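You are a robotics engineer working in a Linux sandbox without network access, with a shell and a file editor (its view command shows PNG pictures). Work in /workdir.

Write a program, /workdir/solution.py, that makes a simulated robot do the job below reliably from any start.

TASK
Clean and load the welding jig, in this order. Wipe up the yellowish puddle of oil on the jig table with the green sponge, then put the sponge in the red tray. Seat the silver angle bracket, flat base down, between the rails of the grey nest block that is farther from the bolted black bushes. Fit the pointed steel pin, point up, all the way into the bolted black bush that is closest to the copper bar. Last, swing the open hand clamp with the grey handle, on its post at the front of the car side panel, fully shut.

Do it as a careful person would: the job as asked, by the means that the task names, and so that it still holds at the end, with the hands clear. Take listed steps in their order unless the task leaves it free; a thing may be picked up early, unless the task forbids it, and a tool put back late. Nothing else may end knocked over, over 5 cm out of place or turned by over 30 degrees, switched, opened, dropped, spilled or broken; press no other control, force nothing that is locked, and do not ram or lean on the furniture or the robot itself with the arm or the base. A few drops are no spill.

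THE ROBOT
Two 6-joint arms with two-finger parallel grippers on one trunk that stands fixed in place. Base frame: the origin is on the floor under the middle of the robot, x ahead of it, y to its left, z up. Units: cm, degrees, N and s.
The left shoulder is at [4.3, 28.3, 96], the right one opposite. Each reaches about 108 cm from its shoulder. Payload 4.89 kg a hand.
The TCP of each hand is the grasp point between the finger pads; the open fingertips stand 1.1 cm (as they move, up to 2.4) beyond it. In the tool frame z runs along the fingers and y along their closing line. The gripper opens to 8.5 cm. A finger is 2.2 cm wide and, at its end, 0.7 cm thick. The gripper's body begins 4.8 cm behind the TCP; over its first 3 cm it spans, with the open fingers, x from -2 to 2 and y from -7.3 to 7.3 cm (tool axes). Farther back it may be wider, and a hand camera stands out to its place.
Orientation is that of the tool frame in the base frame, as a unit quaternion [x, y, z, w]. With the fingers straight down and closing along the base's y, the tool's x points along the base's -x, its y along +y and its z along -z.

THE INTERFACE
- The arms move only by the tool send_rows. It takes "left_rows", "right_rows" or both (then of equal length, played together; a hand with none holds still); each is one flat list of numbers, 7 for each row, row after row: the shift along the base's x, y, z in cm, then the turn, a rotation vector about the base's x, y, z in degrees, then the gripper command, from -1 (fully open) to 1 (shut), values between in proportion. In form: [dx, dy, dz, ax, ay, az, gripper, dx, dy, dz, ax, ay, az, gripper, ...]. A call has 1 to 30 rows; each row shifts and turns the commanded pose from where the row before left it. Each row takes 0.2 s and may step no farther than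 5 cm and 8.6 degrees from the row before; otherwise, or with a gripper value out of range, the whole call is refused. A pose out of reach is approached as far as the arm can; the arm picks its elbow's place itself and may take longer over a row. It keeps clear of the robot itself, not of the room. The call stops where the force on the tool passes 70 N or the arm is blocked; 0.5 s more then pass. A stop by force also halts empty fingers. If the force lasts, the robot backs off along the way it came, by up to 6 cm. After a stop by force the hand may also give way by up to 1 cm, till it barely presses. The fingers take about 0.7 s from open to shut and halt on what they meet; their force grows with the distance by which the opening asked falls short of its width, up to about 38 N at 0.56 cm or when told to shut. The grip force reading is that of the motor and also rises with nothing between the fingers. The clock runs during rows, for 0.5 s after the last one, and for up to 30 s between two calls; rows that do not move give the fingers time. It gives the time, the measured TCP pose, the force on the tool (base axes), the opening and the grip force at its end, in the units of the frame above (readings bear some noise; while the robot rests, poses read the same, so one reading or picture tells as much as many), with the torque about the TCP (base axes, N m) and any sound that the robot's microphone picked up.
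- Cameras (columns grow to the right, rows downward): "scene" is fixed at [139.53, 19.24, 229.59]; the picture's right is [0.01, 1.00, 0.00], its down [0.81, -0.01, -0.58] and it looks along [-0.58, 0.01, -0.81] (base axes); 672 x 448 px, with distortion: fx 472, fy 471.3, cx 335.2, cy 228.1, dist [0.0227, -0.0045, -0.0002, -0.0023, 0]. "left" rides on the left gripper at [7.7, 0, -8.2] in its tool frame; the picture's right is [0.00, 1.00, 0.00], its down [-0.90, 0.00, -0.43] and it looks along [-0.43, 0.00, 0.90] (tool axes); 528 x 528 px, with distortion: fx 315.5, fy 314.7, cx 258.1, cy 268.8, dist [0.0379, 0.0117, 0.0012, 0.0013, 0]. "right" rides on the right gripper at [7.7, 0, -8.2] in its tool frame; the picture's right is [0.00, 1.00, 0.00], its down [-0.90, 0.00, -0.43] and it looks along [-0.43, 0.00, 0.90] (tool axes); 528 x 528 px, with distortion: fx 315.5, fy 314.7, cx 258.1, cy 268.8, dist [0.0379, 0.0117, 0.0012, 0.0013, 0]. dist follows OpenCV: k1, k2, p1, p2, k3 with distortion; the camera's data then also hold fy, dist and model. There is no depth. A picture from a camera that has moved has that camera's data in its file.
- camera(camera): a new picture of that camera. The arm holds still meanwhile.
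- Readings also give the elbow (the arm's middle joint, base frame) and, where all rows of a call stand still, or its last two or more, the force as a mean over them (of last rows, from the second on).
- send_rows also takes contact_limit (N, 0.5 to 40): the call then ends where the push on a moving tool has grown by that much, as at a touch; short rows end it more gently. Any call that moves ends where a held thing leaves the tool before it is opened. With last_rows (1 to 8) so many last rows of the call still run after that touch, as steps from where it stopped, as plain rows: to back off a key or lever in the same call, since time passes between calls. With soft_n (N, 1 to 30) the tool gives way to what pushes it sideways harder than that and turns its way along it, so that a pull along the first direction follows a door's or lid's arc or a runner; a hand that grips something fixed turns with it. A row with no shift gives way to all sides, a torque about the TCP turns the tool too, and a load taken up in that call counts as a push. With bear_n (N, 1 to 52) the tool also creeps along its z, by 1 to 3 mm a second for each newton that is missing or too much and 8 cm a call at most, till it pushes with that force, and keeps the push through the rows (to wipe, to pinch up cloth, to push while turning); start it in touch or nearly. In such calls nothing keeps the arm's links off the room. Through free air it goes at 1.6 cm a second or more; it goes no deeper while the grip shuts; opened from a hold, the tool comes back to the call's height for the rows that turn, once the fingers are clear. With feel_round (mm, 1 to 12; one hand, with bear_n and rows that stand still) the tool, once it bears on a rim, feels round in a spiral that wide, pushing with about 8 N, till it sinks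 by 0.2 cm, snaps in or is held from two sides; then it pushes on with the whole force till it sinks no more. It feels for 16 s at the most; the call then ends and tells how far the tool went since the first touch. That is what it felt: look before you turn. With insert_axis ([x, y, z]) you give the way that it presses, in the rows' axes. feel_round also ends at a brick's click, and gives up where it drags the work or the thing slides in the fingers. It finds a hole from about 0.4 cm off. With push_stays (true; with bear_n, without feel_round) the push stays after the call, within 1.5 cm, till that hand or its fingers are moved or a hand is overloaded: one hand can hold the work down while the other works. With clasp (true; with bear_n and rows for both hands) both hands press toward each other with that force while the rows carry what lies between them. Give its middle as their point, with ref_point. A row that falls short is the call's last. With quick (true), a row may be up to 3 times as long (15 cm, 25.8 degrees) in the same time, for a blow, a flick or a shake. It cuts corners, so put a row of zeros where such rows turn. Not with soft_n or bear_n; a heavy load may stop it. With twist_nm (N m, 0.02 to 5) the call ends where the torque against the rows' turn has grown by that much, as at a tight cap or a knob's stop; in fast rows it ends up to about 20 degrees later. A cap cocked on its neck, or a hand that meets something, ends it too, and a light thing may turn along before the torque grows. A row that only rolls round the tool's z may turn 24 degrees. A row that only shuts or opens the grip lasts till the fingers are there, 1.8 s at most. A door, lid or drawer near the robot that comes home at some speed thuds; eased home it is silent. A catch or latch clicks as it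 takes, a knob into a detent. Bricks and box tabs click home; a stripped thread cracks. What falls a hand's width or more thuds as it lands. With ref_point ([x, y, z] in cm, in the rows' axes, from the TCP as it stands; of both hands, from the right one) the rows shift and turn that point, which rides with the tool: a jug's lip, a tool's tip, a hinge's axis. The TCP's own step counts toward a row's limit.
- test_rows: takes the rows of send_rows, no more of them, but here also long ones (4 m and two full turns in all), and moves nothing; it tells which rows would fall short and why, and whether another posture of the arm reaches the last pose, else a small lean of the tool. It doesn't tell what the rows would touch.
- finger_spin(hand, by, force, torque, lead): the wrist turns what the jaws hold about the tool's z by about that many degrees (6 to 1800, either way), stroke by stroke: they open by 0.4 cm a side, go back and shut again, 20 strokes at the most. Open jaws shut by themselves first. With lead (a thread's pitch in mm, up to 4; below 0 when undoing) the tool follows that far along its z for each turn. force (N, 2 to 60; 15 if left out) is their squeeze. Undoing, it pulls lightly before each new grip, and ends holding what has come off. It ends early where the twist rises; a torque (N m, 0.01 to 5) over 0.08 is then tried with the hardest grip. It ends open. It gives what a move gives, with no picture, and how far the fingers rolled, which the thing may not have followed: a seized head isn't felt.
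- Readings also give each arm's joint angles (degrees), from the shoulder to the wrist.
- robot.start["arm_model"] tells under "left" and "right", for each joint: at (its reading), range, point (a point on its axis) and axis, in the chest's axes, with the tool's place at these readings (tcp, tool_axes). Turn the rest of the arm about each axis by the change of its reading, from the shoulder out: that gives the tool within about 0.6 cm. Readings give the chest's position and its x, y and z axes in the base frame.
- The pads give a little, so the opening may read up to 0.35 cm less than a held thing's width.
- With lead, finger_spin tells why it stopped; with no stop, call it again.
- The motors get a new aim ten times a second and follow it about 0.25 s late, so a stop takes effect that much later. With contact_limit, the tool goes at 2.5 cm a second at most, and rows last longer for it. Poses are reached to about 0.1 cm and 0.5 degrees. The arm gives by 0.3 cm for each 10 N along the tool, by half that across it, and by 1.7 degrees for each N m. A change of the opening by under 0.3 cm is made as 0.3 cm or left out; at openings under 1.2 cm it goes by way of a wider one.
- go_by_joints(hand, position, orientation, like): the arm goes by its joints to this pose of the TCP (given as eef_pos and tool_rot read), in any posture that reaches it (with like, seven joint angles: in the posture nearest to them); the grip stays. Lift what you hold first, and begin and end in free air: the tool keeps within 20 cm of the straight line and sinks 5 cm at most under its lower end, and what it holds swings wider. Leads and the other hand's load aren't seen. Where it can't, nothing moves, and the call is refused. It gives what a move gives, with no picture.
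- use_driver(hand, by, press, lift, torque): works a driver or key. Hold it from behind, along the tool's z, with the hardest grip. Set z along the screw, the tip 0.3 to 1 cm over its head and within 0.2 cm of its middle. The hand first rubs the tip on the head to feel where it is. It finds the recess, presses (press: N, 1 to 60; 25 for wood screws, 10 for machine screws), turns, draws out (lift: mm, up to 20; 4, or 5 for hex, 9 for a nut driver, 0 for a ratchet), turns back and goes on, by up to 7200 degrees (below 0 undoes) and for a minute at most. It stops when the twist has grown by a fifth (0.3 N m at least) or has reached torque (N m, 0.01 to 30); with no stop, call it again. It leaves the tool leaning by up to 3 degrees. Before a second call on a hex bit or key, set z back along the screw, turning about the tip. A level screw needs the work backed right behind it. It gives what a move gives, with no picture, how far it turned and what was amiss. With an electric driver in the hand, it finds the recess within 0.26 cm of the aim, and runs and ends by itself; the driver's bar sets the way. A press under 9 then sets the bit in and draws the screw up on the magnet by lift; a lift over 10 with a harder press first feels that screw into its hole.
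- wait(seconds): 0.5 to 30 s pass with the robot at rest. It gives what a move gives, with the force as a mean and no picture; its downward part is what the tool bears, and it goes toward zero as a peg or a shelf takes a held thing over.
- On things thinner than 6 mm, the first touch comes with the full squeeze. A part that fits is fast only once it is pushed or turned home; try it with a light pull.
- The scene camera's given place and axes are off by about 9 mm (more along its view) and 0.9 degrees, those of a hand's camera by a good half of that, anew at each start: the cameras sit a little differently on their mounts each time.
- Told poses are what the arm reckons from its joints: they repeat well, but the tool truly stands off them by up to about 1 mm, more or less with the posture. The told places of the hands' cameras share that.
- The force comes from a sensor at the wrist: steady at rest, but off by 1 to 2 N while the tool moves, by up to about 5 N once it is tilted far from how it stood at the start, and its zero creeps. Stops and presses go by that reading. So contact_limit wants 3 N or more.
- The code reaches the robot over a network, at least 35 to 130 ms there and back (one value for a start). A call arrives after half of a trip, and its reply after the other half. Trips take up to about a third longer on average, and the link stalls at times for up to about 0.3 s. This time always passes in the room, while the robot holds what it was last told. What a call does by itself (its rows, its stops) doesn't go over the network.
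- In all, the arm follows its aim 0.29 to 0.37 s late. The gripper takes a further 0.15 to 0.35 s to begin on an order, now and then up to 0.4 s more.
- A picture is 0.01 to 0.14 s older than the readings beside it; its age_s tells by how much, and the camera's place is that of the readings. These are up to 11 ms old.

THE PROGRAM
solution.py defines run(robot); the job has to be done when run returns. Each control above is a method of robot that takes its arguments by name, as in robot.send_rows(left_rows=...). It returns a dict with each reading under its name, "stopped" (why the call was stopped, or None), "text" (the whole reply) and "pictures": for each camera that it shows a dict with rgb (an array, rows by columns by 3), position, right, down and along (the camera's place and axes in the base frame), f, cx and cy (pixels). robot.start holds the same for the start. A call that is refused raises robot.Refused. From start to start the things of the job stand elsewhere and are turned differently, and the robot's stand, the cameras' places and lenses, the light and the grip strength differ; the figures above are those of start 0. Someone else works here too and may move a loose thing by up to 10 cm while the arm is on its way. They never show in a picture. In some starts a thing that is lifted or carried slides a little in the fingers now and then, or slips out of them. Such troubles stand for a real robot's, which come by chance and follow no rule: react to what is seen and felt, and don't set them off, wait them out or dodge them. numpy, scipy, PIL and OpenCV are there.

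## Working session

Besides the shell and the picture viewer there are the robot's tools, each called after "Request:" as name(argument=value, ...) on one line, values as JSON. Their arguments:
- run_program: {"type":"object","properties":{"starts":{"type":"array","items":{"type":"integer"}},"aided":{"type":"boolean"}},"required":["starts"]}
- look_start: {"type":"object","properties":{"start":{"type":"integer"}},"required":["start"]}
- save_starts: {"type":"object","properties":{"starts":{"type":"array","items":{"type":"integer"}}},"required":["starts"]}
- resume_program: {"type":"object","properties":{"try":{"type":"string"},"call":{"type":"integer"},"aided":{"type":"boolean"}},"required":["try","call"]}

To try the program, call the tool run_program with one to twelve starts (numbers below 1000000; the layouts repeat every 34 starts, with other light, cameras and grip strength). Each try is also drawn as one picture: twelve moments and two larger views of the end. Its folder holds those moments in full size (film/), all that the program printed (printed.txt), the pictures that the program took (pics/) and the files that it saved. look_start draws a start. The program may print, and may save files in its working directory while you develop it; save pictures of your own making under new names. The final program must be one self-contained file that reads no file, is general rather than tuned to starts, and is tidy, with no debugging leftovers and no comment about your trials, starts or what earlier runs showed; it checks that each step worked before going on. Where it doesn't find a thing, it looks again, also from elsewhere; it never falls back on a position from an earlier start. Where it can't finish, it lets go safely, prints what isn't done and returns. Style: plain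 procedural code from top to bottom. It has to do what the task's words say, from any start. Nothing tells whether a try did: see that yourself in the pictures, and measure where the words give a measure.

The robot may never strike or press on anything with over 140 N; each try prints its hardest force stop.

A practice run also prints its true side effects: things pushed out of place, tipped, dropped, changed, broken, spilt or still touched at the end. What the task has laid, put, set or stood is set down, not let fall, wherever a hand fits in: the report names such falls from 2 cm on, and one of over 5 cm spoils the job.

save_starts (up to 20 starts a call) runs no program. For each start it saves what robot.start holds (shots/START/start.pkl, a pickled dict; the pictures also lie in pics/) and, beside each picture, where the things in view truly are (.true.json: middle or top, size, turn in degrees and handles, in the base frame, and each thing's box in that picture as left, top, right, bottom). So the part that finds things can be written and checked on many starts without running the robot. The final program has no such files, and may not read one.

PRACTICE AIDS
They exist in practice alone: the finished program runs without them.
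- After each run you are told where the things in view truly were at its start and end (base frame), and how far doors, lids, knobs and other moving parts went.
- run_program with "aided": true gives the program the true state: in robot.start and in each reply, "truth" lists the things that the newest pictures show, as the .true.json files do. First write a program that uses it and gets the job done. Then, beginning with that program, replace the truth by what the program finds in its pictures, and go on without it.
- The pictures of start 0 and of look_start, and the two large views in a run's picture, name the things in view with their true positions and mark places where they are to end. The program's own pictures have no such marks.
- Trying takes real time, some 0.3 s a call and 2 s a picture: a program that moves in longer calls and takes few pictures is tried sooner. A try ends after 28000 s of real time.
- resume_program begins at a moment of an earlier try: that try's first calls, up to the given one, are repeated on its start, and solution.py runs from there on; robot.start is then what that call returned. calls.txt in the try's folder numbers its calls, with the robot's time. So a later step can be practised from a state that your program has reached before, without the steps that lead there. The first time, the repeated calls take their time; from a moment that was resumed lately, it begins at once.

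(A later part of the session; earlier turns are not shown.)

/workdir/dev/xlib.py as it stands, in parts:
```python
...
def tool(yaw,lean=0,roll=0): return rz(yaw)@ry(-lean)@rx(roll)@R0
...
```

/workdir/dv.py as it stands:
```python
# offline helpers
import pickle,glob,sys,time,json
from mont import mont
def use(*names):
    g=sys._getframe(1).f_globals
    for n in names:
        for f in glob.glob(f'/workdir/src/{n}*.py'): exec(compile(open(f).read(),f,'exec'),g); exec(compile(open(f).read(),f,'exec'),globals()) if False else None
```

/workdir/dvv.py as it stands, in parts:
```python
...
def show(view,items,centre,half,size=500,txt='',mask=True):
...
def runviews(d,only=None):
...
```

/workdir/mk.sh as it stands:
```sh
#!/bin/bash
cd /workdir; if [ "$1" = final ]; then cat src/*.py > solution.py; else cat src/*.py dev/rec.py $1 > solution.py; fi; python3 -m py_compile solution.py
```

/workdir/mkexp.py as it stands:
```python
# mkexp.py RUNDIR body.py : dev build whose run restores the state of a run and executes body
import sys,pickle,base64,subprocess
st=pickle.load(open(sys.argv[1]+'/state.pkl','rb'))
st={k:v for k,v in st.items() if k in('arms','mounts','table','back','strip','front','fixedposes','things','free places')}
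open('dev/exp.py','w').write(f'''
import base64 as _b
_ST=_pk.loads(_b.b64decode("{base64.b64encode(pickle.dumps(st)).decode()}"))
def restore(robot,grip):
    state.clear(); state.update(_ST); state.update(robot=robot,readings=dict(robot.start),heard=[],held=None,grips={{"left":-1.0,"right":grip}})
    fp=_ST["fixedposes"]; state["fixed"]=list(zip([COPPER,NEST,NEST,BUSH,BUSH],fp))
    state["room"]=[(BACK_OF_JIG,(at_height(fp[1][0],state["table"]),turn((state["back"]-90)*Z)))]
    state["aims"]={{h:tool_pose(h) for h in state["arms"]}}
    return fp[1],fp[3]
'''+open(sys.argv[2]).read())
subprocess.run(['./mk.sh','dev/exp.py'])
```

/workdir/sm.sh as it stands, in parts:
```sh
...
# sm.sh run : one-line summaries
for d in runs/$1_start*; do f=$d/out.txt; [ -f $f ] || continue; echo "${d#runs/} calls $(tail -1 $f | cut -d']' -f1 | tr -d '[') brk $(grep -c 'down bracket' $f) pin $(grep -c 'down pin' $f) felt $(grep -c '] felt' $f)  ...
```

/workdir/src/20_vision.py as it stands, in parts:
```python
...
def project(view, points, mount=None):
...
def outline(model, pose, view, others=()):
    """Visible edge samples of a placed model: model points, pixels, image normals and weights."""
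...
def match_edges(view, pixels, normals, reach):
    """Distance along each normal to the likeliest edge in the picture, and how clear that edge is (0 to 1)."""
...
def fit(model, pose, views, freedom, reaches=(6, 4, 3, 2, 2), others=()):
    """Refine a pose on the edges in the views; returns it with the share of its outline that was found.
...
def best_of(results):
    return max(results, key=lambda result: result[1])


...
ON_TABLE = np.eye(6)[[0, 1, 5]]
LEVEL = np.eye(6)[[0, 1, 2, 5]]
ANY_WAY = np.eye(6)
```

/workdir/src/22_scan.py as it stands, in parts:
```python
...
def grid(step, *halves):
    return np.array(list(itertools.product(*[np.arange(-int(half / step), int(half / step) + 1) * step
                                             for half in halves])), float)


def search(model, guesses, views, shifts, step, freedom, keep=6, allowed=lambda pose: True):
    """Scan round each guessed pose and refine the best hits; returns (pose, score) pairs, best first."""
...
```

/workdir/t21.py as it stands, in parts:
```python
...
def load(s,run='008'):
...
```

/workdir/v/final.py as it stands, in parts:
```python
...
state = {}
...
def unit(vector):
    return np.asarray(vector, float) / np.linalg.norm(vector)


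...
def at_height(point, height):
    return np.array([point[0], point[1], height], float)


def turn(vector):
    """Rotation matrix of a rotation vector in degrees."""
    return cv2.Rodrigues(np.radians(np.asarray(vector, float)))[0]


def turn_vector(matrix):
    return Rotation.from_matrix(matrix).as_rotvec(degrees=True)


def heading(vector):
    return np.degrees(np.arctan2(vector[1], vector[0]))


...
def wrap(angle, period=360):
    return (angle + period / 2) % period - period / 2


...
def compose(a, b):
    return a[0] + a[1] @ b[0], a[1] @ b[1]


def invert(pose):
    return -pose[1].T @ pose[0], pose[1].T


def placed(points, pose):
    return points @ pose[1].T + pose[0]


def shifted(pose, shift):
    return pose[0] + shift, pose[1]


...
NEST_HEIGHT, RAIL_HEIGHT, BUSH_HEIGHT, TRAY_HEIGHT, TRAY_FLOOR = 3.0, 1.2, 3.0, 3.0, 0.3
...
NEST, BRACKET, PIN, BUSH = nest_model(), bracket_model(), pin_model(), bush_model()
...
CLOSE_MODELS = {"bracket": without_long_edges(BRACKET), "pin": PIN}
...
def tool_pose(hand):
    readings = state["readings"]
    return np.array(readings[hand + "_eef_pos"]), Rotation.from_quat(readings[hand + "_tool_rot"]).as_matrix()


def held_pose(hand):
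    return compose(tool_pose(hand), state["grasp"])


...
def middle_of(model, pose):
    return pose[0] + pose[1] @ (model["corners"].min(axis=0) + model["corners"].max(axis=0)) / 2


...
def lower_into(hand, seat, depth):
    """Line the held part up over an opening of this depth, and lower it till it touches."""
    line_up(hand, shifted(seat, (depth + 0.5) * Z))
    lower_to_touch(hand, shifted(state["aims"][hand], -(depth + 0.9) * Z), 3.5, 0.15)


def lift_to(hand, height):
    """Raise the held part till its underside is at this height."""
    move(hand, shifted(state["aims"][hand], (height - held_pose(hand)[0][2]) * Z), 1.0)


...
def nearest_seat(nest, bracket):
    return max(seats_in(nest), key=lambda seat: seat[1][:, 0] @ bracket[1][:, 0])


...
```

```bash
cd /workdir && cat > dev/x2.py <<'E'
def _run(robot):
    nest,bush=restore(robot,1.0); hand='right'; state['held']='bracket'; state['blocked']=[]
    seat=nearest_seat(nest,(0,turn(-90*Z))); seat=(seat[0]+[0.01,0.02,0],seat[1])
    state['grasp']=compose(invert(tool_pose(hand)),shifted(seat,1.7*Z))
    def truth():
        r=robot.camera(camera=hand); t=[t for t in r['truth'] if 'gusset' in t['name']][0]; P=held_pose(hand)
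        print('truth',t['centre'],t['yaw'],t['tilt'],'believed',middle_of(BRACKET,P),round(heading(P[1][:,0]),2))
    truth()
    xs=np.arange(-3,4)*0.1
    for dy in (-0.1,0.05,0.12,0.2,0.28,0.4):
        row=[]
        for dx in xs:
            lower_into(hand,shifted(seat,[dx,dy,0]),RAIL_HEIGHT); row.append(held_pose(hand)[0][2]-seat[0][2]); lift_to(hand,nest[0][2]+RAIL_HEIGHT+0.5)
        print(dy,np.array(row)); truth()
E
python3 mkexp.py runs/038_start3462 dev/x2.py
```

```text
(no output)
```

Request:
resume_program(try="038_start3462", call=97, aided=true)

```text
start 3462: the program ran to its end; ended at 419 s after 290 calls; force stops 0; side effects: bracket is still touched; picture: runs/041_start3462/film.png
truly, at the start (base frame, cm): scouring sponge middle [34.0, -57.0, 72.6]; shim tray middle [44.0, -12.0, 72.5], turned -90.0 degrees; gusset bracket middle [49.0, -57.0, 72.8], turned -90.0 degrees; left bracket nest top [60.0, -36.0, 74.0], turned -90.0 degrees; locating pin middle [47.0, -71.0, 75.0], turned -90.0 degrees; left pin bush top [58.0, -92.0, 71.0], turned -90.0 degrees; front middle hand clamp middle [71.0, -8.0, 125.0], turned to 75.0 degrees (shut 0.0, open 75.0); front left hand clamp middle [78.4, 29.7, 119.4], turned to -0.0 degrees (shut 0.0, open 75.0)
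truly, at the end (base frame, cm): scouring sponge middle [43.9, -11.8, 73.0]; shim tray middle [44.0, -12.0, 72.5], turned -90.0 degrees; gusset bracket middle [60.2, -35.8, 77.4], turned -90.0 degrees; left bracket nest top [60.0, -36.0, 74.0], turned -90.0 degrees; locating pin middle [47.0, -71.0, 75.0], turned -90.0 degrees; left pin bush top [58.0, -92.0, 71.0], turned -90.0 degrees; front middle hand clamp middle [71.0, -8.0, 125.0], turned to 75.0 degrees (shut 0.0, open 75.0); front left hand clamp middle [78.4, 29.7, 119.4], turned to -0.0 degrees (shut 0.0, open 75.0)
truly, parts that move: front middle hand clamp turns from 0 (shut) to 75 (open) degrees: 75 at the start, 75 to 75 on the way, 75 at the end; front left hand clamp turns from 0 (shut) to 75 (open) degrees: -0 at the start, -0 to -0 on the way, -0 at the end
truth [59.9, -36.2, 77.4] -90.0 1 believed [ 59.94 -36.1   77.48] -90.09
-0.1 [1.37 1.38 1.37 1.36 1.38 1.35 1.36]
truth [60.2, -36.3, 77.3] -90.0 0 believed [ 60.27 -36.24  77.44] -90.02
0.05 [1.39 1.34 1.36 0.96 1.39 1.35 1.35]
truth [60.2, -36.2, 77.4] -90.0 0 believed [ 60.26 -36.08  77.46] -90.02
0.12 [0.92 0.92 0.87 0.84 0.84 1.37 1.37]
truth [60.1, -36.0, 77.4] -90.0 2 believed [ 60.23 -35.94  77.49] -90.01
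0.2 [0.82 0.85 0.83 0.8  0.79 0.2  1.38]
truth [60.2, -36.0, 77.4] -91.0 2 believed [ 60.23 -35.94  77.41] -90.48
0.28 [1.35 0.82 0.97 1.36 1.37 1.38 1.39]
truth [60.1, -35.9, 77.4] -90.0 2 believed [ 60.22 -35.83  77.43] -90.01
0.4 [1.36 1.36 1.33 1.32 1.38 1.35 1.37]
truth [60.2, -35.8, 77.4] -90.0 2 believed [ 60.27 -35.74  77.43] -89.92
ok cpu 1 MB 103
```

```bash
cd /workdir && cat > t67.py <<'E'
exec(open('t21.py').read().split("if __name__")[0])
d='runs/038_start3462'
st=pickle.load(open(d+'/state.pkl','rb')); state['mounts']=st['mounts']; state['table']=st['table']
V=runviews(d,{84,86,89,100}); nest=st['fixedposes'][1]
v=V[1]; B=(np.array([48.95,-57.05,st['table']]),turn(-90*Z))
pose,sc=search(CLOSE_MODELS['bracket'],[B],[v],grid(.1,.5,.5,0),.1,ON_TABLE)[0]; g=compose(invert(v['tool']),pose); print(pose[0],sc,'grasp',g[0], 'tool',v['tool'][0])
ims=[show(v,[(BRACKET,pose)],pose[0]+Z,170,700)]
v=V[3]; P=compose(v['tool'],g); print('held',P[0],'tool',v['tool'][0])
n2,s2=fit(NEST,nest,[v],ON_TABLE,(4,3,2,2),[(BRACKET,P)]); print(n2[0],s2)
for dy in(-.2,-.1,.1,.2,.3):
    n3,s3=fit(NEST,shifted(nest,dy*Y),[v],ON_TABLE,(4,3,2,2),[(BRACKET,P)]); print(dy,n3[0],s3)
for fr in (LEVEL,ANY_WAY):
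    n3,s3=fit(NEST,nest,[v],fr,(4,3,2,2),[(BRACKET,P)]); print(n3[0],turn_vector(n3[1]@nest[1].T),s3)
    n3,s3=fit(CLOSE_MODELS['bracket'],P,[v],fr,(4,3,2,2)); print('  b',n3[0],turn_vector(n3[1]@P[1].T),s3)
ims.append(show(v,[(BRACKET,P),(NEST,n2)],P[0]-2*X,200,700))
cv2.imwrite('v/a.png',np.hstack(ims)[...,::-1])
E
python3 t67.py
```

```text
[ 49.03 -57.28  70.96] 0.4318210376649691 grasp [ 1.5  -0.17  2.5 ] tool [ 49.84 -57.13  73.77]
held [ 59.83 -36.41  76.17] tool [ 60.67 -36.28  78.97]
[ 59.93 -36.15  73.98] 0.498956886203634
-0.2 [ 59.93 -36.17  73.98] 0.49643861198966466
-0.1 [ 59.93 -36.17  73.98] 0.4982764389308586
0.1 [ 59.93 -36.01  73.98] 0.5146526520013418
0.2 [ 59.93 -36.01  73.98] 0.5153922780828522
0.3 [ 59.93 -36.01  73.98] 0.5159226883305518
[ 59.86 -36.09  74.15] [0.   0.   0.11] 0.6355987848123065
  b [ 59.86 -36.4   76.12] [0.   0.   0.09] 0.44149469720775525
[ 59.86 -36.09  74.15] [-0.12  0.07  0.09] 0.6372378219812976
  b [ 59.85 -36.39  76.13] [-1.93 -0.07 -1.6 ] 0.4664435667869504
```

View /workdir/v/a.png

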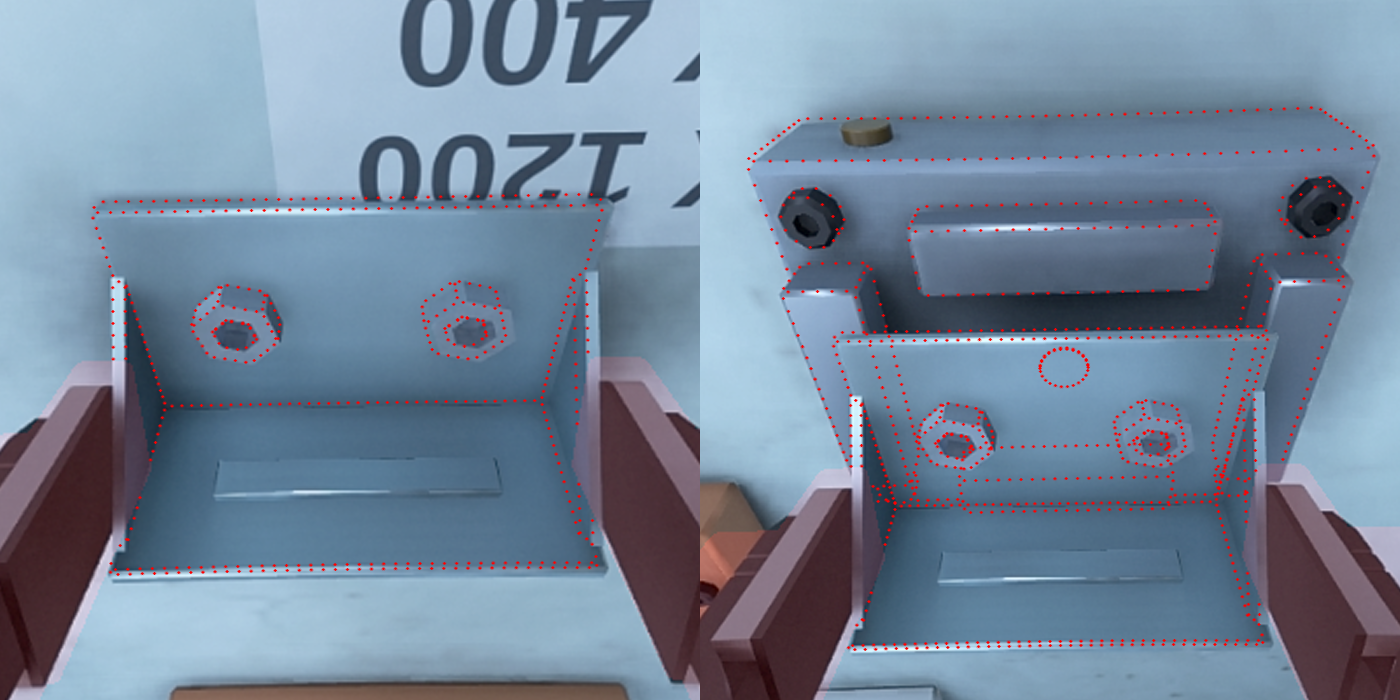

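```bash
cd /workdir && cp -r src src_v7 && cat > t68.py <<'E'
exec(open('t21.py').read().split("if __name__")[0])
import os,json
def refine_mount(hand, nests, views, prior=0.5):
    for reach in (4, 3, 2, 2):
        matches = []
        for view, (k, nest) in itertools.product(views, enumerate(nests)):
            points, pixels, normals, lengths = outline(NEST, nest, view)
            if len(points) > 50:
                gaps, clarity = match_edges(view, pixels, normals, reach)
                matches.append((view, k, points, pixels + gaps[:, None] * normals, normals, np.sqrt(clarity*lengths/4)))
        def moved(values):
            return [(nest[0] + [x, y, values[6]], turn(yaw * Z) @ nest[1]) for nest, (x, y, yaw) in zip(nests, values[7:].reshape(-1, 3))]
        def misfit(values):
            poses = moved(values)
            return np.concatenate([weights * np.sum((project(view, placed(points, poses[k]), values[:6]) - seen) * normals, axis=1)
                                   for view, k, points, seen, normals, weights in matches] + [values[:6] / prior])
        r = least_squares(misfit, np.r_[state["mounts"][hand], np.zeros(7)], loss="cauchy", f_scale=0.3*reach)
        state["mounts"][hand], nests = r.x[:6], moved(r.x)
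    return nests
def truth_nest(s):
    for f in glob.glob(f'shots/{s%34}/**/*.true.json',recursive=True):
        j=json.load(open(f)); j=j if isinstance(j,list) else j.get('things',j)
        for t in j:
            if 'nest' in t['name']: return np.array(t['top'])
def runs():
    return [d for d in sorted(glob.glob('runs/038_*')+glob.glob('runs/040_*')+glob.glob('runs/036_*')+glob.glob('runs/02[01]_*')) if os.path.exists(d+'/state.pkl')]
if __name__=='__main__':
  out=[]
  for d in runs():
    st=pickle.load(open(d+'/state.pkl','rb')); state['mounts']=dict(st['mounts']); state['table']=st['table']; state['held']=None
    V=[v for v in runviews(d,set(range(1,22))) if v['name']=='right']
    nests=[(at_height(p[0],st['table']+3),p[1]) for p in st['fixedposes'][1:3]]; m0=state['mounts']['right'].copy()
    t=time.time(); n2=refine_mount('right',nests,V[-5:]); T=truth_nest(int(d.split('start')[1]))
    print(d[5:],len(V),'dm',state['mounts']['right']-m0,'err',nests[0][0]-T,n2[0][0]-T,'sep %.2f %.2f'%(np.linalg.norm(nests[0][0]-nests[1][0]),np.linalg.norm(n2[0][0]-n2[1][0])),round(time.time()-t,1))
    out.append(np.r_[state['mounts']['right']-m0,nests[0][0]-T,n2[0][0]-T])
  print(np.mean(out,0),np.std(out,0),sep='\n')
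E
python3 t68.py
```

```text
020_start1020 7 dm [-0.02  0.2   0.08  0.46  0.14 -0.32] err [ 0.03 -0.05 -0.02] [ 0.05 -0.03  0.02] sep 40.06 40.07 0.3
020_start1022 7 dm [ 0.11  0.15  0.03  0.37 -0.27  0.09] err [-0.06 -0.02 -0.03] [-0.05  0.   -0.06] sep 39.98 39.98 0.3
020_start1030 7 dm [-0.06  0.05 -0.14  0.08  0.04  0.01] err [-0.05 -0.02  0.11] [-0.06  0.01  0.08] sep 39.99 40.05 0.3
020_start1035 7 dm [ 0.02  0.09 -0.1   0.13 -0.05 -0.04] err [-0.05  0.02  0.03] [-0.04  0.03  0.03] sep 39.98 39.99 0.3
020_start1044 7 dm [-0.01  0.14  0.02  0.43  0.05 -0.16] err [-0.03 -0.06  0.07] [ 0.02 -0.02 -0.06] sep 39.98 39.98 0.3
020_start1048 7 dm [-0.06  0.16 -0.28  0.25  0.04  0.11] err [-0.    0.09  0.  ] [-0.03  0.15  0.04] sep 40.04 40.10 0.3
020_start1049 7 dm [-0.12  0.03  0.09  0.18  0.36 -0.19] err [ 0.02 -0.06  0.04] [ 0.06 -0.02 -0.07] sep 39.97 39.98 0.3
020_start1052 7 dm [-0.06  0.01  0.26  0.26  0.19 -0.11] err [-0.04 -0.06 -0.18] [ 0.03  0.   -0.39] sep 40.03 40.05 0.3
021_start2041 7 dm [-0.05 -0.06  0.04 -0.07  0.15  0.01] err [-0.01 -0.06  0.06] [ 0.03 -0.02 -0.08] sep 40.00 40.00 0.2
021_start2043 7 dm [ 0.1  -0.06  0.07  0.01 -0.2   0.09] err [-0.    0.01  0.04] [ 0.03  0.08 -0.13] sep 40.02 40.04 0.3
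021_start2046 7 dm [-0.08  0.19 -0.05  0.47  0.19 -0.1 ] err [-0.05 -0.09 -0.02] [-0.01 -0.07 -0.09] sep 39.97 39.97 0.3
021_start2061 7 dm [-0.06 -0.15  0.17 -0.13  0.22 -0.22] err [-0.02  0.03  0.08] [ 0.07  0.11 -0.15] sep 39.98 40.00 0.3
021_start2064 7 dm [ 0.1   0.01  0.12  0.19 -0.23 -0.02] err [ 0.05 -0.11 -0.03] [ 0.09 -0.06 -0.17] sep 39.96 39.98 0.3
021_start2068 7 dm [-0.09  0.15  0.02  0.39  0.29 -0.18] err [-0.11  0.    0.05] [-0.06 -0.01 -0.01] sep 40.01 40.00 0.3
021_start2069 7 dm [-0.01 -0.16  0.21 -0.12  0.07 -0.09] err [ 0.1  -0.16  0.07] [ 0.18 -0.07 -0.17] sep 39.98 40.00 0.3
021_start2070 7 dm [ 0.08  0.03  0.05  0.14 -0.16  0.11] err [ 0.04 -0.05  0.04] [ 0.09 -0.05 -0.07] sep 40.00 40.00 0.3
021_start2072 7 dm [-0.    0.04 -0.11  0.04  0.01 -0.09] err [-0.07 -0.06 -0.11] [-0.1  -0.09 -0.12] sep 39.97 39.98 0.3
021_start2073 7 dm [ 0.02 -0.14  0.2  -0.11 -0.08  0.31] err [-0.1  -0.04  0.1 ] [-0.05  0.04 -0.1 ] sep 39.97 39.99 0.3
036_start136 7 dm [-0.13 -0.17  0.27 -0.12  0.4  -0.21] err [-0.01 -0.1   0.07] [ 0.09 -0.   -0.19] sep 39.99 40.02 0.3
036_start139 7 dm [-0.18  0.16  0.04  0.48  0.54 -0.53] err [-0.12 -0.01  0.07] [-0.06  0.03 -0.03] sep 39.98 39.99 0.3
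036_start151 7 dm [-0.05 -0.11  0.19 -0.01  0.19 -0.11] err [-0.01 -0.02  0.  ] [ 0.08  0.06 -0.24] sep 39.99 40.01 0.3
036_start160 7 dm [ 0.02  0.04  0.12  0.24  0.03 -0.22] err [0.01 0.02 0.04] [ 0.07  0.08 -0.11] sep 39.99 40.00 0.4
036_start164 7 dm [-0.17  0.11  0.02  0.24  0.43  0.07] err [-0.05  0.02  0.02] [-0.03  0.02 -0.01] sep 40.01 40.01 0.3
036_start165 7 dm [-0.12  0.04  0.13  0.22  0.37 -0.07] err [ 0.01 -0.08 -0.01] [ 0.06 -0.03 -0.11] sep 40.00 40.00 0.3
036_start168 7 dm [-0.04 -0.09  0.02 -0.06  0.04  0.02] err [-0.02 -0.    0.08] [ 0.02  0.1  -0.11] sep 40.00 40.08 0.3
036_start169 7 dm [-0.09  0.04 -0.04  0.09  0.22 -0.03] err [-0.    0.13 -0.2 ] [ 0.02  0.13 -0.27] sep 40.03 40.03 0.3
038_start3415 7 dm [-0.07  0.04 -0.1   0.1   0.07  0.03] err [-0.21  0.07  0.06] [-0.24  0.1  -0.01] sep 39.97 40.04 0.3
038_start3424 7 dm [-0.29  0.15  0.14  0.46  0.89 -0.64] err [-0.02  0.11 -0.09] [ 0.03  0.14 -0.1 ] sep 40.00 40.01 0.3
038_start3427 7 dm [-0.08  0.1  -0.18  0.16  0.08  0.01] err [-0.09  0.04  0.  ] [-0.13  0.06 -0.01] sep 40.00 40.06 0.3
038_start3432 7 dm [-0.2   0.07  0.01  0.22  0.55 -0.14] err [-0.15  0.01 -0.08] [-0.09  0.04 -0.22] sep 39.99 39.97 0.3
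038_start3433 7 dm [-0.08 -0.06  0.09 -0.01  0.24  0.09] err [-0.09 -0.02  0.01] [-0.04  0.03 -0.14] sep 39.98 39.98 0.3
038_start3436 7 dm [-0.04  0.03 -0.1   0.03  0.03 -0.05] err [ 0.01 -0.02 -0.03] [ 0.   -0.   -0.09] sep 40.00 40.04 0.3
038_start3441 7 dm [ 0.   -0.08  0.06 -0.05 -0.01 -0.04] err [-0.02  0.01  0.05] [-0.    0.07 -0.09] sep 39.96 40.00 0.3
038_start3455 7 dm [-0.33  0.16  0.05  0.46  0.9  -0.26] err [0.07 0.02 0.03] [ 0.13  0.06 -0.07] sep 39.99 40.00 0.3
038_start3460 7 dm [-0.08  0.15 -0.02  0.38  0.28 -0.34] err [ 0.   -0.12 -0.06] [ 0.05 -0.1  -0.13] sep 39.99 39.98 0.3
038_start3462 7 dm [-0.08 -0.03  0.15  0.01  0.28 -0.19] err [-0.07 -0.12 -0.04] [-0.02 -0.12 -0.13] sep 40.01 40.03 0.3
038_start3463 7 dm [-0.12  0.12  0.15  0.44  0.34 -0.21] err [ 0.08 -0.1   0.12] [ 0.15 -0.04  0.01] sep 40.02 40.03 0.3
038_start3466 7 dm [-0.03 -0.1   0.07 -0.09  0.05  0.03] err [ 0.05 -0.09  0.13] [ 0.07 -0.02 -0.01] sep 40.02 40.07 0.3
040_start3462 7 dm [ 0.02  0.2   0.11  0.56 -0.04  0.05] err [-0.05 -0.13  0.03] [-0.02 -0.12 -0.04] sep 39.95 39.96 0.3
[-0.06  0.04  0.05  0.17  0.17 -0.09 -0.03 -0.03  0.01  0.01  0.01 -0.09]
[0.09 0.11 0.12 0.2  0.26 0.18 0.06 0.07 0.07 0.08 0.07 0.09]
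```

```bash
cd /workdir && cat > t69.py <<'E'
exec(open('t68.py').read().split("if __name__=='__main__':\n  out")[0])
import re
def cases():
  for d in sorted(glob.glob('runs/038_*')+glob.glob('runs/040_*')+glob.glob('runs/036_*')+glob.glob('runs/02[2-9]_*')+glob.glob('runs/03[0-2]_*')+glob.glob('runs/02[01]_*')):
    if not os.path.exists(d+'/state.pkl') or not os.path.exists(d+'/pics/000_left.png'): continue
    L=open(d+'/out.txt').read().splitlines(); g=None; ok=False; res=None
    for i,l in enumerate(L):
        if 'way bracket' in l: ok=' True lean 15.0 15.0' in l or ' True lean 15.' in l or ' True lean 14.9' in l; g=None
        if 'locate bracket' in l or 'recognise bracket' in l: B=np.array(re.findall(r'\[([^\]]*)\]',l)[1].split(),float)
        if '] gripped' in l and ok: g=int(l[1:l.index(']')])
        if '] nest ' in l and g: 
            res=[float(x.split()[3]) for x in L if 'down bracket' in x]
            yield d,g,int(l[1:l.index(']')]),res; break
if __name__=='__main__':
  out=[]; C=[]
  for d,g,n,res in cases():
    st=pickle.load(open(d+'/state.pkl','rb')); state['mounts']=dict(st['mounts']); state['table']=st['table']; state['held']=None
    try: vg,vn=runviews(d,{g,n})
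    except Exception as e: continue
    nest=st['fixedposes'][1]; T=truth_nest(int(d.split('start')[1])); tool=vg['tool']; yaw=heading(tool[1][:,1])
    A=turn((yaw-90)*Z); guess=(at_height(tool[0]-0.8*A[:,0],st['table']),turn((yaw+180)*Z))
    b0,s0=search(CLOSE_MODELS['bracket'],[guess],[vg],grid(.1,.8,.8,0),.1,ON_TABLE)[0]
    b1,s1=best_of([fit(CLOSE_MODELS['bracket'],shifted(b0,k*unit(vg['told'][0]-b0[0])),[vg],LEVEL) for k in(-.4,0,.4)])
    An=turn((heading(vn['tool'][1][:,1])-90)*Z); P=compose(vn['tool'],compose(invert(tool),b0))
    n0,t0=fit(NEST,nest,[vn],ON_TABLE,(4,3,2,2),[(BRACKET,P)]); n1,t1=fit(NEST,nest,[vn],LEVEL,(6,4,3,2,2),[(BRACKET,P)])
    lat=lambda b:(b[0]-tool[0])@tool[1][:,1]
    e0=(n0[0]-T)@An; e1=(n1[0]-T)@An
    print(d[5:].ljust(14),'b %.2f %.2f'%(s0,s1),(b1[0]-b0[0])@A,'n %.2f %.2f'%(t0,t1),(n1[0]-n0[0])@An,'laterr %.2f %.2f'%(e0[1]-lat(b0),e1[1]-lat(b1)),'yaw %.1f %.1f'%(wrap(heading(b0[1][:,0])-yaw,180),wrap(heading(b1[1][:,0])-yaw,180)),res[:3])
    out.append(np.r_[(b1[0]-b0[0])@A,(n1[0]-n0[0])@An,e0[1]-lat(b0),e1[1]-lat(b1)])
  print(np.mean(out,0),np.std(out,0),sep='\n')
E
python3 t69.py
```

```text
020_start1020  b 0.46 0.72 [-0.16  0.06  0.18] n 0.44 0.58 [-0.08  0.08  0.21] laterr 0.01 0.02 yaw 0.2 -0.0 []
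020_start1022  b 0.58 0.71 [-0.07  0.    0.08] n 0.53 0.58 [-0.03 -0.02  0.07] laterr 0.11 0.09 yaw 0.3 0.3 []
020_start1030  b 0.76 0.76 [ 0.01  0.   -0.01] n 0.60 0.61 [-0.   -0.    0.01] laterr 0.04 0.03 yaw -0.0 -0.0 []
020_start1035  b 0.70 0.78 [ 0.05  0.   -0.06] n 0.65 0.66 [ 0.01  0.01 -0.03] laterr 0.06 0.06 yaw -0.1 -0.0 []
020_start1044  b 0.76 0.77 [-0.01 -0.    0.01] n 0.62 0.62 [ 0.    0.   -0.01] laterr -0.01 -0.01 yaw 0.0 0.0 []
020_start1048  b 0.74 0.77 [ 0.03 -0.01 -0.04] n 0.53 0.59 [ 0.02  0.01 -0.07] laterr -0.09 -0.07 yaw -0.3 -0.4 []
020_start1049  b 0.75 0.75 [-0.  0.  0.] n 0.64 0.65 [-0.01 -0.01  0.04] laterr -0.06 -0.06 yaw -0.3 -0.3 []
020_start1052  b 0.58 0.71 [-0.08  0.02  0.09] n 0.53 0.56 [-0.03 -0.01  0.08] laterr -0.06 -0.09 yaw 0.1 0.3 []
021_start2041  b 0.68 0.75 [-0.04  0.    0.05] n 0.56 0.56 [-0.01 -0.01  0.03] laterr 0.02 0.01 yaw -0.0 -0.0 []
021_start2043  b 0.68 0.75 [ 0.04 -0.01 -0.05] n 0.61 0.62 [ 0.01  0.   -0.03] laterr -0.05 -0.04 yaw -0.3 -0.3 []
021_start2046  b 0.72 0.72 [ 0.01  0.   -0.01] n 0.62 0.62 [ 0.01  0.   -0.01] laterr 0.05 0.05 yaw 0.0 -0.0 []
021_start2061  b 0.66 0.68 [-0.03 -0.    0.03] n 0.56 0.59 [-0.02 -0.01  0.04] laterr 0.04 0.03 yaw -0.1 -0.1 []
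021_start2064  b 0.66 0.67 [ 0.02  0.   -0.02] n 0.63 0.64 [ 0.01  0.   -0.02] laterr -0.04 -0.04 yaw -0.1 -0.1 []
021_start2068  b 0.66 0.73 [-0.05  0.    0.06] n 0.62 0.65 [-0.03 -0.02  0.07] laterr 0.07 0.05 yaw -0.0 0.1 []
021_start2069  b 0.62 0.69 [-0.04  0.    0.06] n 0.59 0.62 [-0.01 -0.01  0.04] laterr -0.13 -0.14 yaw -0.0 -0.1 []
021_start2072  b 0.67 0.67 [ 0.01 -0.   -0.02] n 0.53 0.55 [ 0.02  0.   -0.04] laterr -0.03 -0.03 yaw 0.0 -0.0 []
021_start2073  b 0.55 0.74 [-0.08  0.02  0.1 ] n 0.62 0.67 [-0.03 -0.02  0.08] laterr 0.14 0.09 yaw 0.1 0.0 []
025_start102   b 0.44 0.71 [-0.16  0.07  0.15] n 0.54 0.59 [-0.04 -0.03  0.09] laterr 0.00 -0.10 yaw -0.1 0.1 [1.17, 0.37]
025_start117   b 0.73 0.73 [-0.01  0.    0.02] n 0.51 0.52 [-0.01 -0.01  0.03] laterr -0.01 -0.02 yaw 0.0 0.1 [-0.02]
025_start130   b 0.62 0.71 [-0.07  0.01  0.08] n 0.54 0.57 [-0.03 -0.02  0.07] laterr 0.06 0.03 yaw 0.2 0.3 [0.03]
036_start136   b 0.67 0.77 [-0.04  0.    0.06] n 0.61 0.62 [-0.01 -0.01  0.03] laterr -0.00 -0.01 yaw -0.3 -0.3 [0.01]
036_start139   b 0.72 0.74 [-0.02  0.    0.03] n 0.55 0.59 [-0.03 -0.01  0.08] laterr 0.00 -0.01 yaw -0.1 -0.1 [0.11]
036_start151   b 0.62 0.68 [-0.04  0.01  0.05] n 0.56 0.56 [-0.01 -0.    0.02] laterr -0.01 -0.02 yaw 0.0 -0.0 [-0.03]
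036_start160   b 0.57 0.66 [-0.04 -0.    0.06] n 0.51 0.57 [-0.03 -0.02  0.07] laterr 0.07 0.06 yaw 0.1 0.2 [0.15]
036_start164   b 0.64 0.71 [-0.06  0.    0.07] n 0.57 0.64 [-0.04 -0.02  0.11] laterr 0.03 0.01 yaw 0.2 0.2 [0.02]
036_start165   b 0.65 0.70 [-0.04  0.    0.05] n 0.62 0.65 [-0.02 -0.01  0.05] laterr -0.09 -0.10 yaw 0.0 0.1 [-0.01]
036_start168   b 0.61 0.69 [ 0.07 -0.01 -0.08] n 0.57 0.61 [ 0.03  0.   -0.06] laterr -0.00 0.01 yaw 0.1 -0.1 [-0.01]
036_start169   b 0.66 0.66 [ 0.01  0.   -0.01] n 0.64 0.65 [ 0.01  0.   -0.02] laterr 0.05 0.05 yaw -0.5 -0.5 [0.73, 1.6, 1.57]
038_start3415  b 0.67 0.73 [ 0.03 -0.01 -0.04] n 0.61 0.64 [ 0.01  0.01 -0.05] laterr 0.10 0.12 yaw -0.0 -0.1 [-0.0]
038_start3424  b 0.47 0.78 [-0.17  0.08  0.18] n 0.51 0.63 [-0.06 -0.04  0.17] laterr 0.16 0.04 yaw 0.6 0.5 [1.19, 1.18, 0.8]
038_start3427  b 0.67 0.75 [ 0.07 -0.01 -0.08] n 0.56 0.60 [ 0.03 -0.   -0.07] laterr 0.03 0.04 yaw -0.1 -0.3 [-0.1]
038_start3432  b 0.72 0.76 [ 0.03 -0.01 -0.04] n 0.58 0.61 [ 0.02  0.   -0.05] laterr 0.02 0.03 yaw -0.4 -0.4 [-0.02]
038_start3433  b 0.72 0.73 [ 0.01 -0.   -0.02] n 0.65 0.65 [-0.   -0.    0.01] laterr 0.12 0.12 yaw -0.4 -0.4 [1.12, 0.11]
038_start3436  b 0.70 0.71 [ 0.02  0.   -0.02] n 0.56 0.56 [-0.   -0.    0.01] laterr -0.10 -0.10 yaw -0.0 -0.1 [0.01]
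038_start3441  b 0.73 0.74 [-0.01  0.    0.02] n 0.60 0.61 [-0.   -0.    0.01] laterr 0.04 0.03 yaw -0.0 -0.1 [-0.02]
038_start3455  b 0.68 0.72 [-0.04  0.01  0.05] n 0.60 0.64 [-0.02 -0.01  0.07] laterr 0.00 -0.02 yaw -0.3 -0.4 [0.01]
038_start3460  b 0.71 0.72 [-0.02  0.    0.02] n 0.62 0.62 [-0.   -0.    0.01] laterr -0.13 -0.13 yaw -0.8 -0.8 [-0.01]
038_start3462  b 0.43 0.74 [-0.19  0.09  0.2 ] n 0.52 0.64 [-0.06  0.03  0.14] laterr 0.03 -0.03 yaw 0.1 -0.1 [1.24, 1.16, 1.18]
038_start3463  b 0.53 0.71 [-0.09  0.02  0.1 ] n 0.55 0.62 [-0.03 -0.    0.1 ] laterr -0.05 -0.08 yaw -0.0 -0.0 [0.03]
038_start3466  b 0.69 0.73 [-0.03  0.    0.04] n 0.61 0.62 [-0.01 -0.01  0.03] laterr -0.15 -0.15 yaw -0.1 -0.1 [0.16]
040_start3462  b 0.45 0.74 [-0.14  0.06  0.15] n 0.51 0.59 [-0.04 -0.02  0.12] laterr 0.02 -0.06 yaw 0.1 0.1 [0.14]
[-0.03  0.01  0.04 -0.01 -0.    0.03  0.01 -0.01]
[0.06 0.02 0.07 0.02 0.02 0.06 0.07 0.07]
```

```bash
cd /workdir && cat src/90_run.py; grep -n "free places\|carry(\|nudges(" src/*.py | cut -c1-170; sed -n '/^def confirm/,/^def /p;/^def neighbours/,/^def /p' src/50_find.py
```

```text
# ---------------------------------------------------------------- the whole job

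def trace(*words):
    pass


def begin(robot):
    start = robot.start
    state.clear()
    state.update(robot=robot, readings=dict(start), room=[], table=0.0, things={}, fixed=[], blocked=[], held=None,
                 arms={hand: read_arm(start, hand) for hand in ("left", "right")},
                 mounts={name: np.zeros(6) for name in ("left", "right", "scene")},
                 grips={"left": -1.0, "right": -1.0})
    state["aims"] = {hand: tool_pose(hand) for hand in state["arms"]}


def make_safe():
    """Set down whatever a hand holds, and take the hands clear."""
    for hand in state["arms"]:
        try:
            if state["held"] and state["grips"][hand] > -0.5:
                set_down(hand)
            set_opening(hand, FULL_OPENING)
            rise(hand, state["table"] + CRUISING_HEIGHT)
        except Mishap:
            start_anew(hand)


def twice(step, *arguments):
    """Do a step; if it fails, put things down and try once more."""
    try:
        return step(*arguments)
    except Exception as trouble:
        trace(__import__("traceback").format_exc())
        print(f"Trying again: {trouble}.")
        make_safe()
        return step(*arguments)


def run(robot):
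    begin(robot)
    to_do = ["wipe up the oil", "put the sponge in the tray", "seat the bracket", "fit the pin", "shut the clamp"]
    first_views = {name: view_of(name, picture) for name, picture in robot.start["pictures"].items()}
    try:
        hand, nest, bush, views = twice(survey, list(first_views.values()))
        clamp = spot_clamp(first_views["scene"], (HANDLE_OPEN,))
        if clamp:
            keep_clear_of(clamp)
        puddle = find_puddle(hand, views)
        state["free places"] = [at_height(state["things"]["sponge"][0], state["table"]), puddle.mean(axis=0)]
        steps = ((wipe_oil, puddle), (stow_sponge,), (seat_bracket, nest), (fit_pin, bush), (shut_clamp, clamp))
        for step, *arguments in steps:
            twice(step, hand, *arguments)
            to_do.pop(0)
        print("The job is done.")
    except Exception as trouble:
        trace(__import__("traceback").format_exc())
        print(f"Stopped: {trouble}. Not done: {', '.join(to_do)}.")
        make_safe()
src/60_handle.py:129:def carry(hand, goal, short=0.0):
src/60_handle.py:192:def nudges(hand, *sizes):
src/65_grips.py:62:              for yaw in range(0, 360, 45) for place in state["free places"]]
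src/65_grips.py:69:    points, home, slides = placed(PIN["points"][::3], pin), unit(flat(state["free places"][0] - pin[0])), []
src/65_grips.py:133:        carry(hand, goal)
src/70_wipe.py:89:    carry(hand, compose(start, state["grasp"]))
src/70_wipe.py:135:    carry(hand, goal)
src/70_wipe.py:143:        carry(hand, (state["free places"][0], goal[1]))
src/75_parts.py:15:    for nudge, twist in zip(nudges(hand, 0.1, 0.2), itertools.cycle((0, 0, 0.7, -0.7))):
src/75_parts.py:25:    carry(hand, (state["free places"][0], seat[1]))
src/75_parts.py:48:            carry(hand, take_part(hand, "bracket", seats_in(nest)))
src/75_parts.py:66:    for nudge in nudges(hand, 0.5):
src/75_parts.py:75:    carry(hand, upright_over(state["free places"][0], held_pose(hand)))
src/75_parts.py:97:    carry(hand, goal, short=4.5)
src/75_parts.py:102:    carry(hand, upright_over(bush[0], goal))
src/90_run.py:52:        state["free places"] = [at_height(state["things"]["sponge"][0], state["table"]), puddle.mean(axis=0)]
def neighbours(*but):
    """The placed models of all that is known to be on the table, but for the named things."""
    return state["fixed"] + [(MODELS[name], pose) for name, pose in state["things"].items() if name not in but]


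def middle_of(model, pose):
def confirm(hand, name, freedom):
    """Look from where the hand is whether a thing lies as last seen; returns its exact pose."""
    before = state["things"][name]
    pose, score = refit(MODELS[name], before, [look(hand)], freedom)
    trace("still", name, pose[0] - before[0], round(score, 2))
    if score < 0.7 * GOOD_FIT[name] or np.linalg.norm(pose[0] - before[0]) > 0.8:
        raise Mishap(f"the {name} has been moved")
    state["things"][name] = pose
    return pose
```

```bash
cd /workdir && cat > t70.py <<'E'
exec(open('t68.py').read().split("if __name__=='__main__':\n  out")[0])
import re
# every bracket pick on record, any grip: LEVEL against ON_TABLE, as the program would run them
for d in sorted(glob.glob('runs/0[234]*_*')):
    if not os.path.exists(d+'/state.pkl') or not os.path.exists(d+'/pics/000_left.png'): continue
    L=open(d+'/out.txt').read().splitlines(); picks=[]; way=None
    for l in L:
        if '] way ' in l: way=l if 'way bracket' in l else None
        if 'locate bracket' in l or 'recognise bracket' in l: B=np.array(re.findall(r'\[([^\]]*)\]',l)[1].split(),float)
        if '] gripped' in l and way: picks.append([way,int(l[1:l.index(']')]),None,B])
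        if '] nest ' in l and picks and picks[-1][2] is None and way==picks[-1][0]: picks[-1][2]=int(l[1:l.index(']')])
    for way,g,n,B in picks:
        w=way.split(); odd=abs(float(w[5])-15)>2 or float(w[10])<1
        if n is None or not(odd or d[-4:] in('3462','3424','t102','1020')): continue
        st=pickle.load(open(d+'/state.pkl','rb')); state['mounts']=dict(st['mounts']); state['table']=st['table']; state['held']=None
        try: vg,vn=runviews(d,{g,n})
        except Exception as e: continue
        nest=st['fixedposes'][1]; tool=vg['tool']; yaw=heading(tool[1][:,1])
        G=[(at_height(tool[0],st['table'])-turn((yaw+k)*Z)@[0,1.8,0],turn((yaw+k)*Z)) for k in((90,270) if float(w[10])<1 else (0,180))]
        b0,s0=search(CLOSE_MODELS['bracket'],G,[vg],grid(.1,2,2,0),.1,ON_TABLE)[0]
        b1,s1=search(CLOSE_MODELS['bracket'],[b0],[vg],grid(.1,.5,.5,0),.1,LEVEL)[0]
        P=compose(vn['tool'],compose(invert(tool),b1))
        n0,t0=fit(NEST,nest,[vn],ON_TABLE,(4,3,2,2),[(BRACKET,P)]); n1,t1=fit(NEST,nest,[vn],LEVEL,(6,4,3,2,2),[(BRACKET,P)])
        print(d[5:].ljust(14),w[5],w[10],'b %.2f %.2f'%(s0,s1),b1[0]-b0[0],'n %.2f %.2f'%(t0,t1),n1[0]-n0[0])
E
python3 t70.py
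```

```text
020_start1020  15.0 8.0 b 0.46 0.72 [-0.16 -0.07  0.18] n 0.44 0.58 [-0.11 -0.    0.21]
021_start2070  3.37 8.0 b 0.13 0.15 [-0.21  0.26  0.27] n 0.43 0.43 [-0.01 -0.01  0.04]
025_start102   15.0 8.0 b 0.44 0.71 [-0.16 -0.06  0.15] n 0.54 0.60 [-0.01 -0.05  0.09]
025_start102   4.08 8.0 b 0.14 0.16 [ 0.12 -0.39  0.19] n 0.38 0.42 [-0.01 -0.04  0.1 ]
025_start103   12.47 8.0 b 0.13 0.14 [ 0.05  0.09 -0.26] n 0.43 0.49 [-0.   -0.04  0.09]
025_start126   39.99 8.0 b 0.14 0.25 [-0.33  0.08  0.09] n 0.54 0.55 [ 0.    0.01 -0.03]
025_start126   11.68 8.0 b 0.17 0.18 [ 0.08  0.   -0.15] n 0.47 0.47 [ 0.01  0.01 -0.02]
025_start126   11.71 8.0 b 0.18 0.18 [-0.04 -0.03  0.06] n 0.48 0.48 [-0.   -0.    0.01]
025_start134   0.0 0.25 b 0.32 0.46 [ 0.08 -0.11 -0.34] n 0.40 0.48 [-0.13  0.03 -0.6 ]
025_start134   18.45 8.0 b 0.16 0.19 [-0.09 -0.07  0.14] n 0.24 0.29 [ 0.01 -0.01 -0.17]
025_start134   27.51 8.0 b 0.20 0.21 [ 0.    0.01 -0.03] n 0.41 0.43 [ 0.08  0.03 -0.14]
025_start134   31.94 8.0 b 0.16 0.16 [-0.01 -0.   -0.44] n 0.26 0.44 [-0.02 -0.1  -0.17]
036_start169   7.93 8.0 b 0.16 0.17 [-0.46 -0.31  0.58] n 0.46 0.46 [ 0.01  0.01 -0.02]
038_start3424  15.0 8.0 b 0.55 0.49 [0.28 0.11 0.14] n 0.41 0.48 [-0.02 -0.07  0.16]
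038_start3462  15.0 8.0 b 0.46 0.46 [ 0.2  -0.07  0.09] n 0.38 0.47 [-0.06  0.02  0.14]
038_start3462  15.0 8.0 b 0.53 0.53 [ 0. -0.  0.] n 0.59 0.68 [-0.07 -0.01  0.15]
040_start3462  15.0 8.0 b 0.47 0.49 [-0.    0.01  0.02] n 0.38 0.44 [-0.04 -0.02  0.12]
```

```bash
cd /workdir && cat > t70.py <<'E'
exec(open('t68.py').read().split("if __name__=='__main__':\n  out")[0])
import re
for d in sorted(glob.glob('runs/0[234]*_*')):
    if not os.path.exists(d+'/state.pkl') or not os.path.exists(d+'/pics/000_left.png'): continue
    L=open(d+'/out.txt').read().splitlines(); picks=[]; way=None
    for l in L:
        if '] way ' in l: way=l if 'way bracket' in l else None
        if 'locate bracket' in l: B=np.array(re.findall(r'\[([^\]]*)\]',l)[1].split(),float)
        if 'recognise bracket' in l: B=np.array(re.findall(r'\[([^\]]*)\]',l)[1].split(),float)-1.8*Z
        if '] gripped' in l and way: picks.append([way,int(l[1:l.index(']')]),None,B])
        if '] nest ' in l and picks and picks[-1][2] is None and way==picks[-1][0]: picks[-1][2]=int(l[1:l.index(']')])
    for way,g,n,B in picks:
        w=way.split(); odd=abs(float(w[5])-15)>2 or float(w[10])<1
        if not(odd or d[-4:] in('3462','3424','t102','1020','3463','2073','3427')): continue
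        st=pickle.load(open(d+'/state.pkl','rb')); state['mounts']=dict(st['mounts']); state['table']=st['table']; state['held']=None
        try: vg=runviews(d,{g})[0]
        except Exception as e: continue
        tool=vg['tool']; yaw=heading(tool[1][:,1]); M=CLOSE_MODELS['bracket']
        G=[(at_height(B,st['table']),turn((yaw+k)*Z)) for k in((90,270) if float(w[10])<1 else (0,180))]
        b0,s0=search(M,G,[vg],grid(.1,.5,.5,0),.1,ON_TABLE)[0]; G=[max(G,key=lambda p:p[1][:,0]@b0[1][:,0])]
        b1,s1=search(M,G,[vg],grid(.1,.5,.5,.3),.1,LEVEL)[0]
        b2,s2=search(M,[shifted(G[0],k*Z) for k in(-.3,-.15,0,.15,.3)],[vg],grid(.1,.5,.5,0),.1,LEVEL)[0]
        print(d[5:].ljust(14),w[5],w[10],'b %.2f %.2f %.2f'%(s0,s1,s2),b1[0]-b0[0],b2[0]-b0[0],round(B[2]-st['table'],1))
E
python3 t70.py
```

```text
020_start1020  15.0 8.0 b 0.46 0.72 0.72 [-0.16 -0.07  0.18] [-0.16 -0.07  0.18] -0.0
021_start2070  3.37 8.0 b 0.10 0.11 0.12 [-0.19  0.1   0.34] [-0.09  0.15  0.47] 3.5
021_start2073  15.0 8.0 b 0.55 0.74 0.74 [-0.07 -0.04  0.1 ] [-0.07 -0.04  0.1 ] -0.0
025_start102   15.0 8.0 b 0.44 0.71 0.71 [-0.16 -0.06  0.15] [-0.16 -0.06  0.15] -0.0
025_start102   4.08 8.0 b 0.10 0.10 0.13 [-0.01 -0.    0.02] [0.74 0.18 0.43] 3.5
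025_start102   4.08 8.0 b 0.00 0.00 0.00 [ 0.   0.  -0.2] [ 0.   0.  -0.3] 3.5
025_start103   29.93 8.0 b 0.09 0.10 0.10 [-0.01  0.14 -0.27] [-0.01  0.13 -0.25] 1.4
025_start103   12.47 8.0 b 0.13 0.14 0.16 [ 0.06  0.08 -0.28] [-0.37 -0.37 -0.31] 4.2
025_start126   39.99 8.0 b 0.11 0.16 0.16 [-0.12 -0.56  1.44] [-0.12 -0.55  1.4 ] 1.9
025_start126   11.68 8.0 b 0.12 0.17 0.17 [ 0.49 -0.01  0.14] [0.5  0.   0.15] 3.5
025_start126   11.71 8.0 b 0.10 0.13 0.13 [-0.98  0.95  0.34] [-0.98  0.95  0.34] 3.0
025_start134   0.0 0.25 b 0.32 0.46 0.46 [ 0.08 -0.11 -0.34] [ 0.08 -0.11 -0.34] 0.0
025_start134   18.45 8.0 b 0.20 0.22 0.25 [-0.22  0.9  -0.53] [-0.23  0.85 -0.57] 3.8
025_start134   27.51 8.0 b 0.11 0.12 0.12 [-0.4  -0.2   0.36] [-0.4  -0.2   0.36] 4.3
025_start134   31.94 8.0 b 0.17 0.16 0.16 [-0.02 -0.03  0.17] [-0.08 -0.03 -0.09] 4.2
036_start169   38.39 8.0 b 0.05 0.06 0.06 [-0.04 -0.14  0.25] [ 0.88 -0.49 -0.43] 1.8
036_start169   7.93 8.0 b 0.11 0.11 0.11 [-0.02 -0.18  0.28] [-0.02 -0.2   0.3 ] 3.6
038_start3424  15.0 8.0 b 0.47 0.78 0.78 [-0.17 -0.06  0.18] [-0.17 -0.06  0.18] -0.0
038_start3427  15.0 8.0 b 0.67 0.75 0.75 [ 0.05  0.04 -0.08] [ 0.05  0.04 -0.08] -0.0
038_start3462  15.0 8.0 b 0.43 0.74 0.74 [-0.19  0.09  0.2 ] [-0.19  0.09  0.2 ] -0.0
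038_start3462  0.44 0.25 b 0.61 0.61 0.61 [0.   0.01 0.03] [0.   0.01 0.03] 0.0
038_start3462  15.0 8.0 b 0.53 0.29 0.53 [ 0.65  0.29 -0.2 ] [-0. -0.  0.] -0.0
038_start3463  15.0 8.0 b 0.53 0.71 0.71 [-0.08 -0.05  0.1 ] [-0.08 -0.05  0.1 ] 0.0
040_start3462  15.0 8.0 b 0.48 0.75 0.75 [-0.11  0.04  0.13] [-0.11  0.04  0.13] -0.0
040_start3462  15.0 8.0 b 0.45 0.74 0.74 [-0.14  0.06  0.15] [-0.13  0.06  0.15] -0.0
```

```bash
cd /workdir && cat > t67.py <<'E'
exec(open('t21.py').read().split("if __name__")[0])
d='runs/038_start3462'
st=pickle.load(open(d+'/state.pkl','rb')); state['mounts']=st['mounts']; state['table']=st['table']
V=runviews(d,{223,226}); nest=st['fixedposes'][1]; M=CLOSE_MODELS['bracket']
v=V[0]; G=[(np.array([43.39,-48.95,st['table']+k]),turn(y*Z)) for y in(90,-90) for k in(-.3,-.15,0,.15,.3)]
R=search(M,G,[v],grid(.1,.5,.5,0),.1,LEVEL)
for p,s in R: print(p[0],heading(p[1][:,0]),s)
pose=R[0][0]; g=compose(invert(v['tool']),pose); print('grasp',g[0])
ims=[show(v,[(M,pose)],pose[0]+Z,170,700)]
v=V[1]; P=compose(v['tool'],g)
n2,s2=fit(NEST,nest,[v],LEVEL,(6,4,3,2,2),[(BRACKET,P)]); print(n2[0],s2)
ims.append(show(v,[(M,P),(NEST,n2)],P[0]-2*X,200,700))
cv2.imwrite('v/a.png',np.hstack(ims)[...,::-1])
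E
python3 t67.py
```

```text
[ 43.33 -48.96  70.96] -89.99988196785588 0.5270499332653397
[ 43.32 -48.96  71.11] -90.0002301705142 0.455368227543342
[ 43.32 -48.96  71.26] -89.99988878692372 0.43571181917853796
[ 43.32 -48.96  70.66] -89.9998866912078 0.4149725604366877
[ 43.32 -48.96  70.81] -89.99988940723458 0.413818760860889
[ 42.52 -50.22  69.74] 92.83740622182266 0.024205605595813872
grasp [-0.71  0.03  3.52]
[ 59.84 -36.1   74.13] 0.6826868533085305
```

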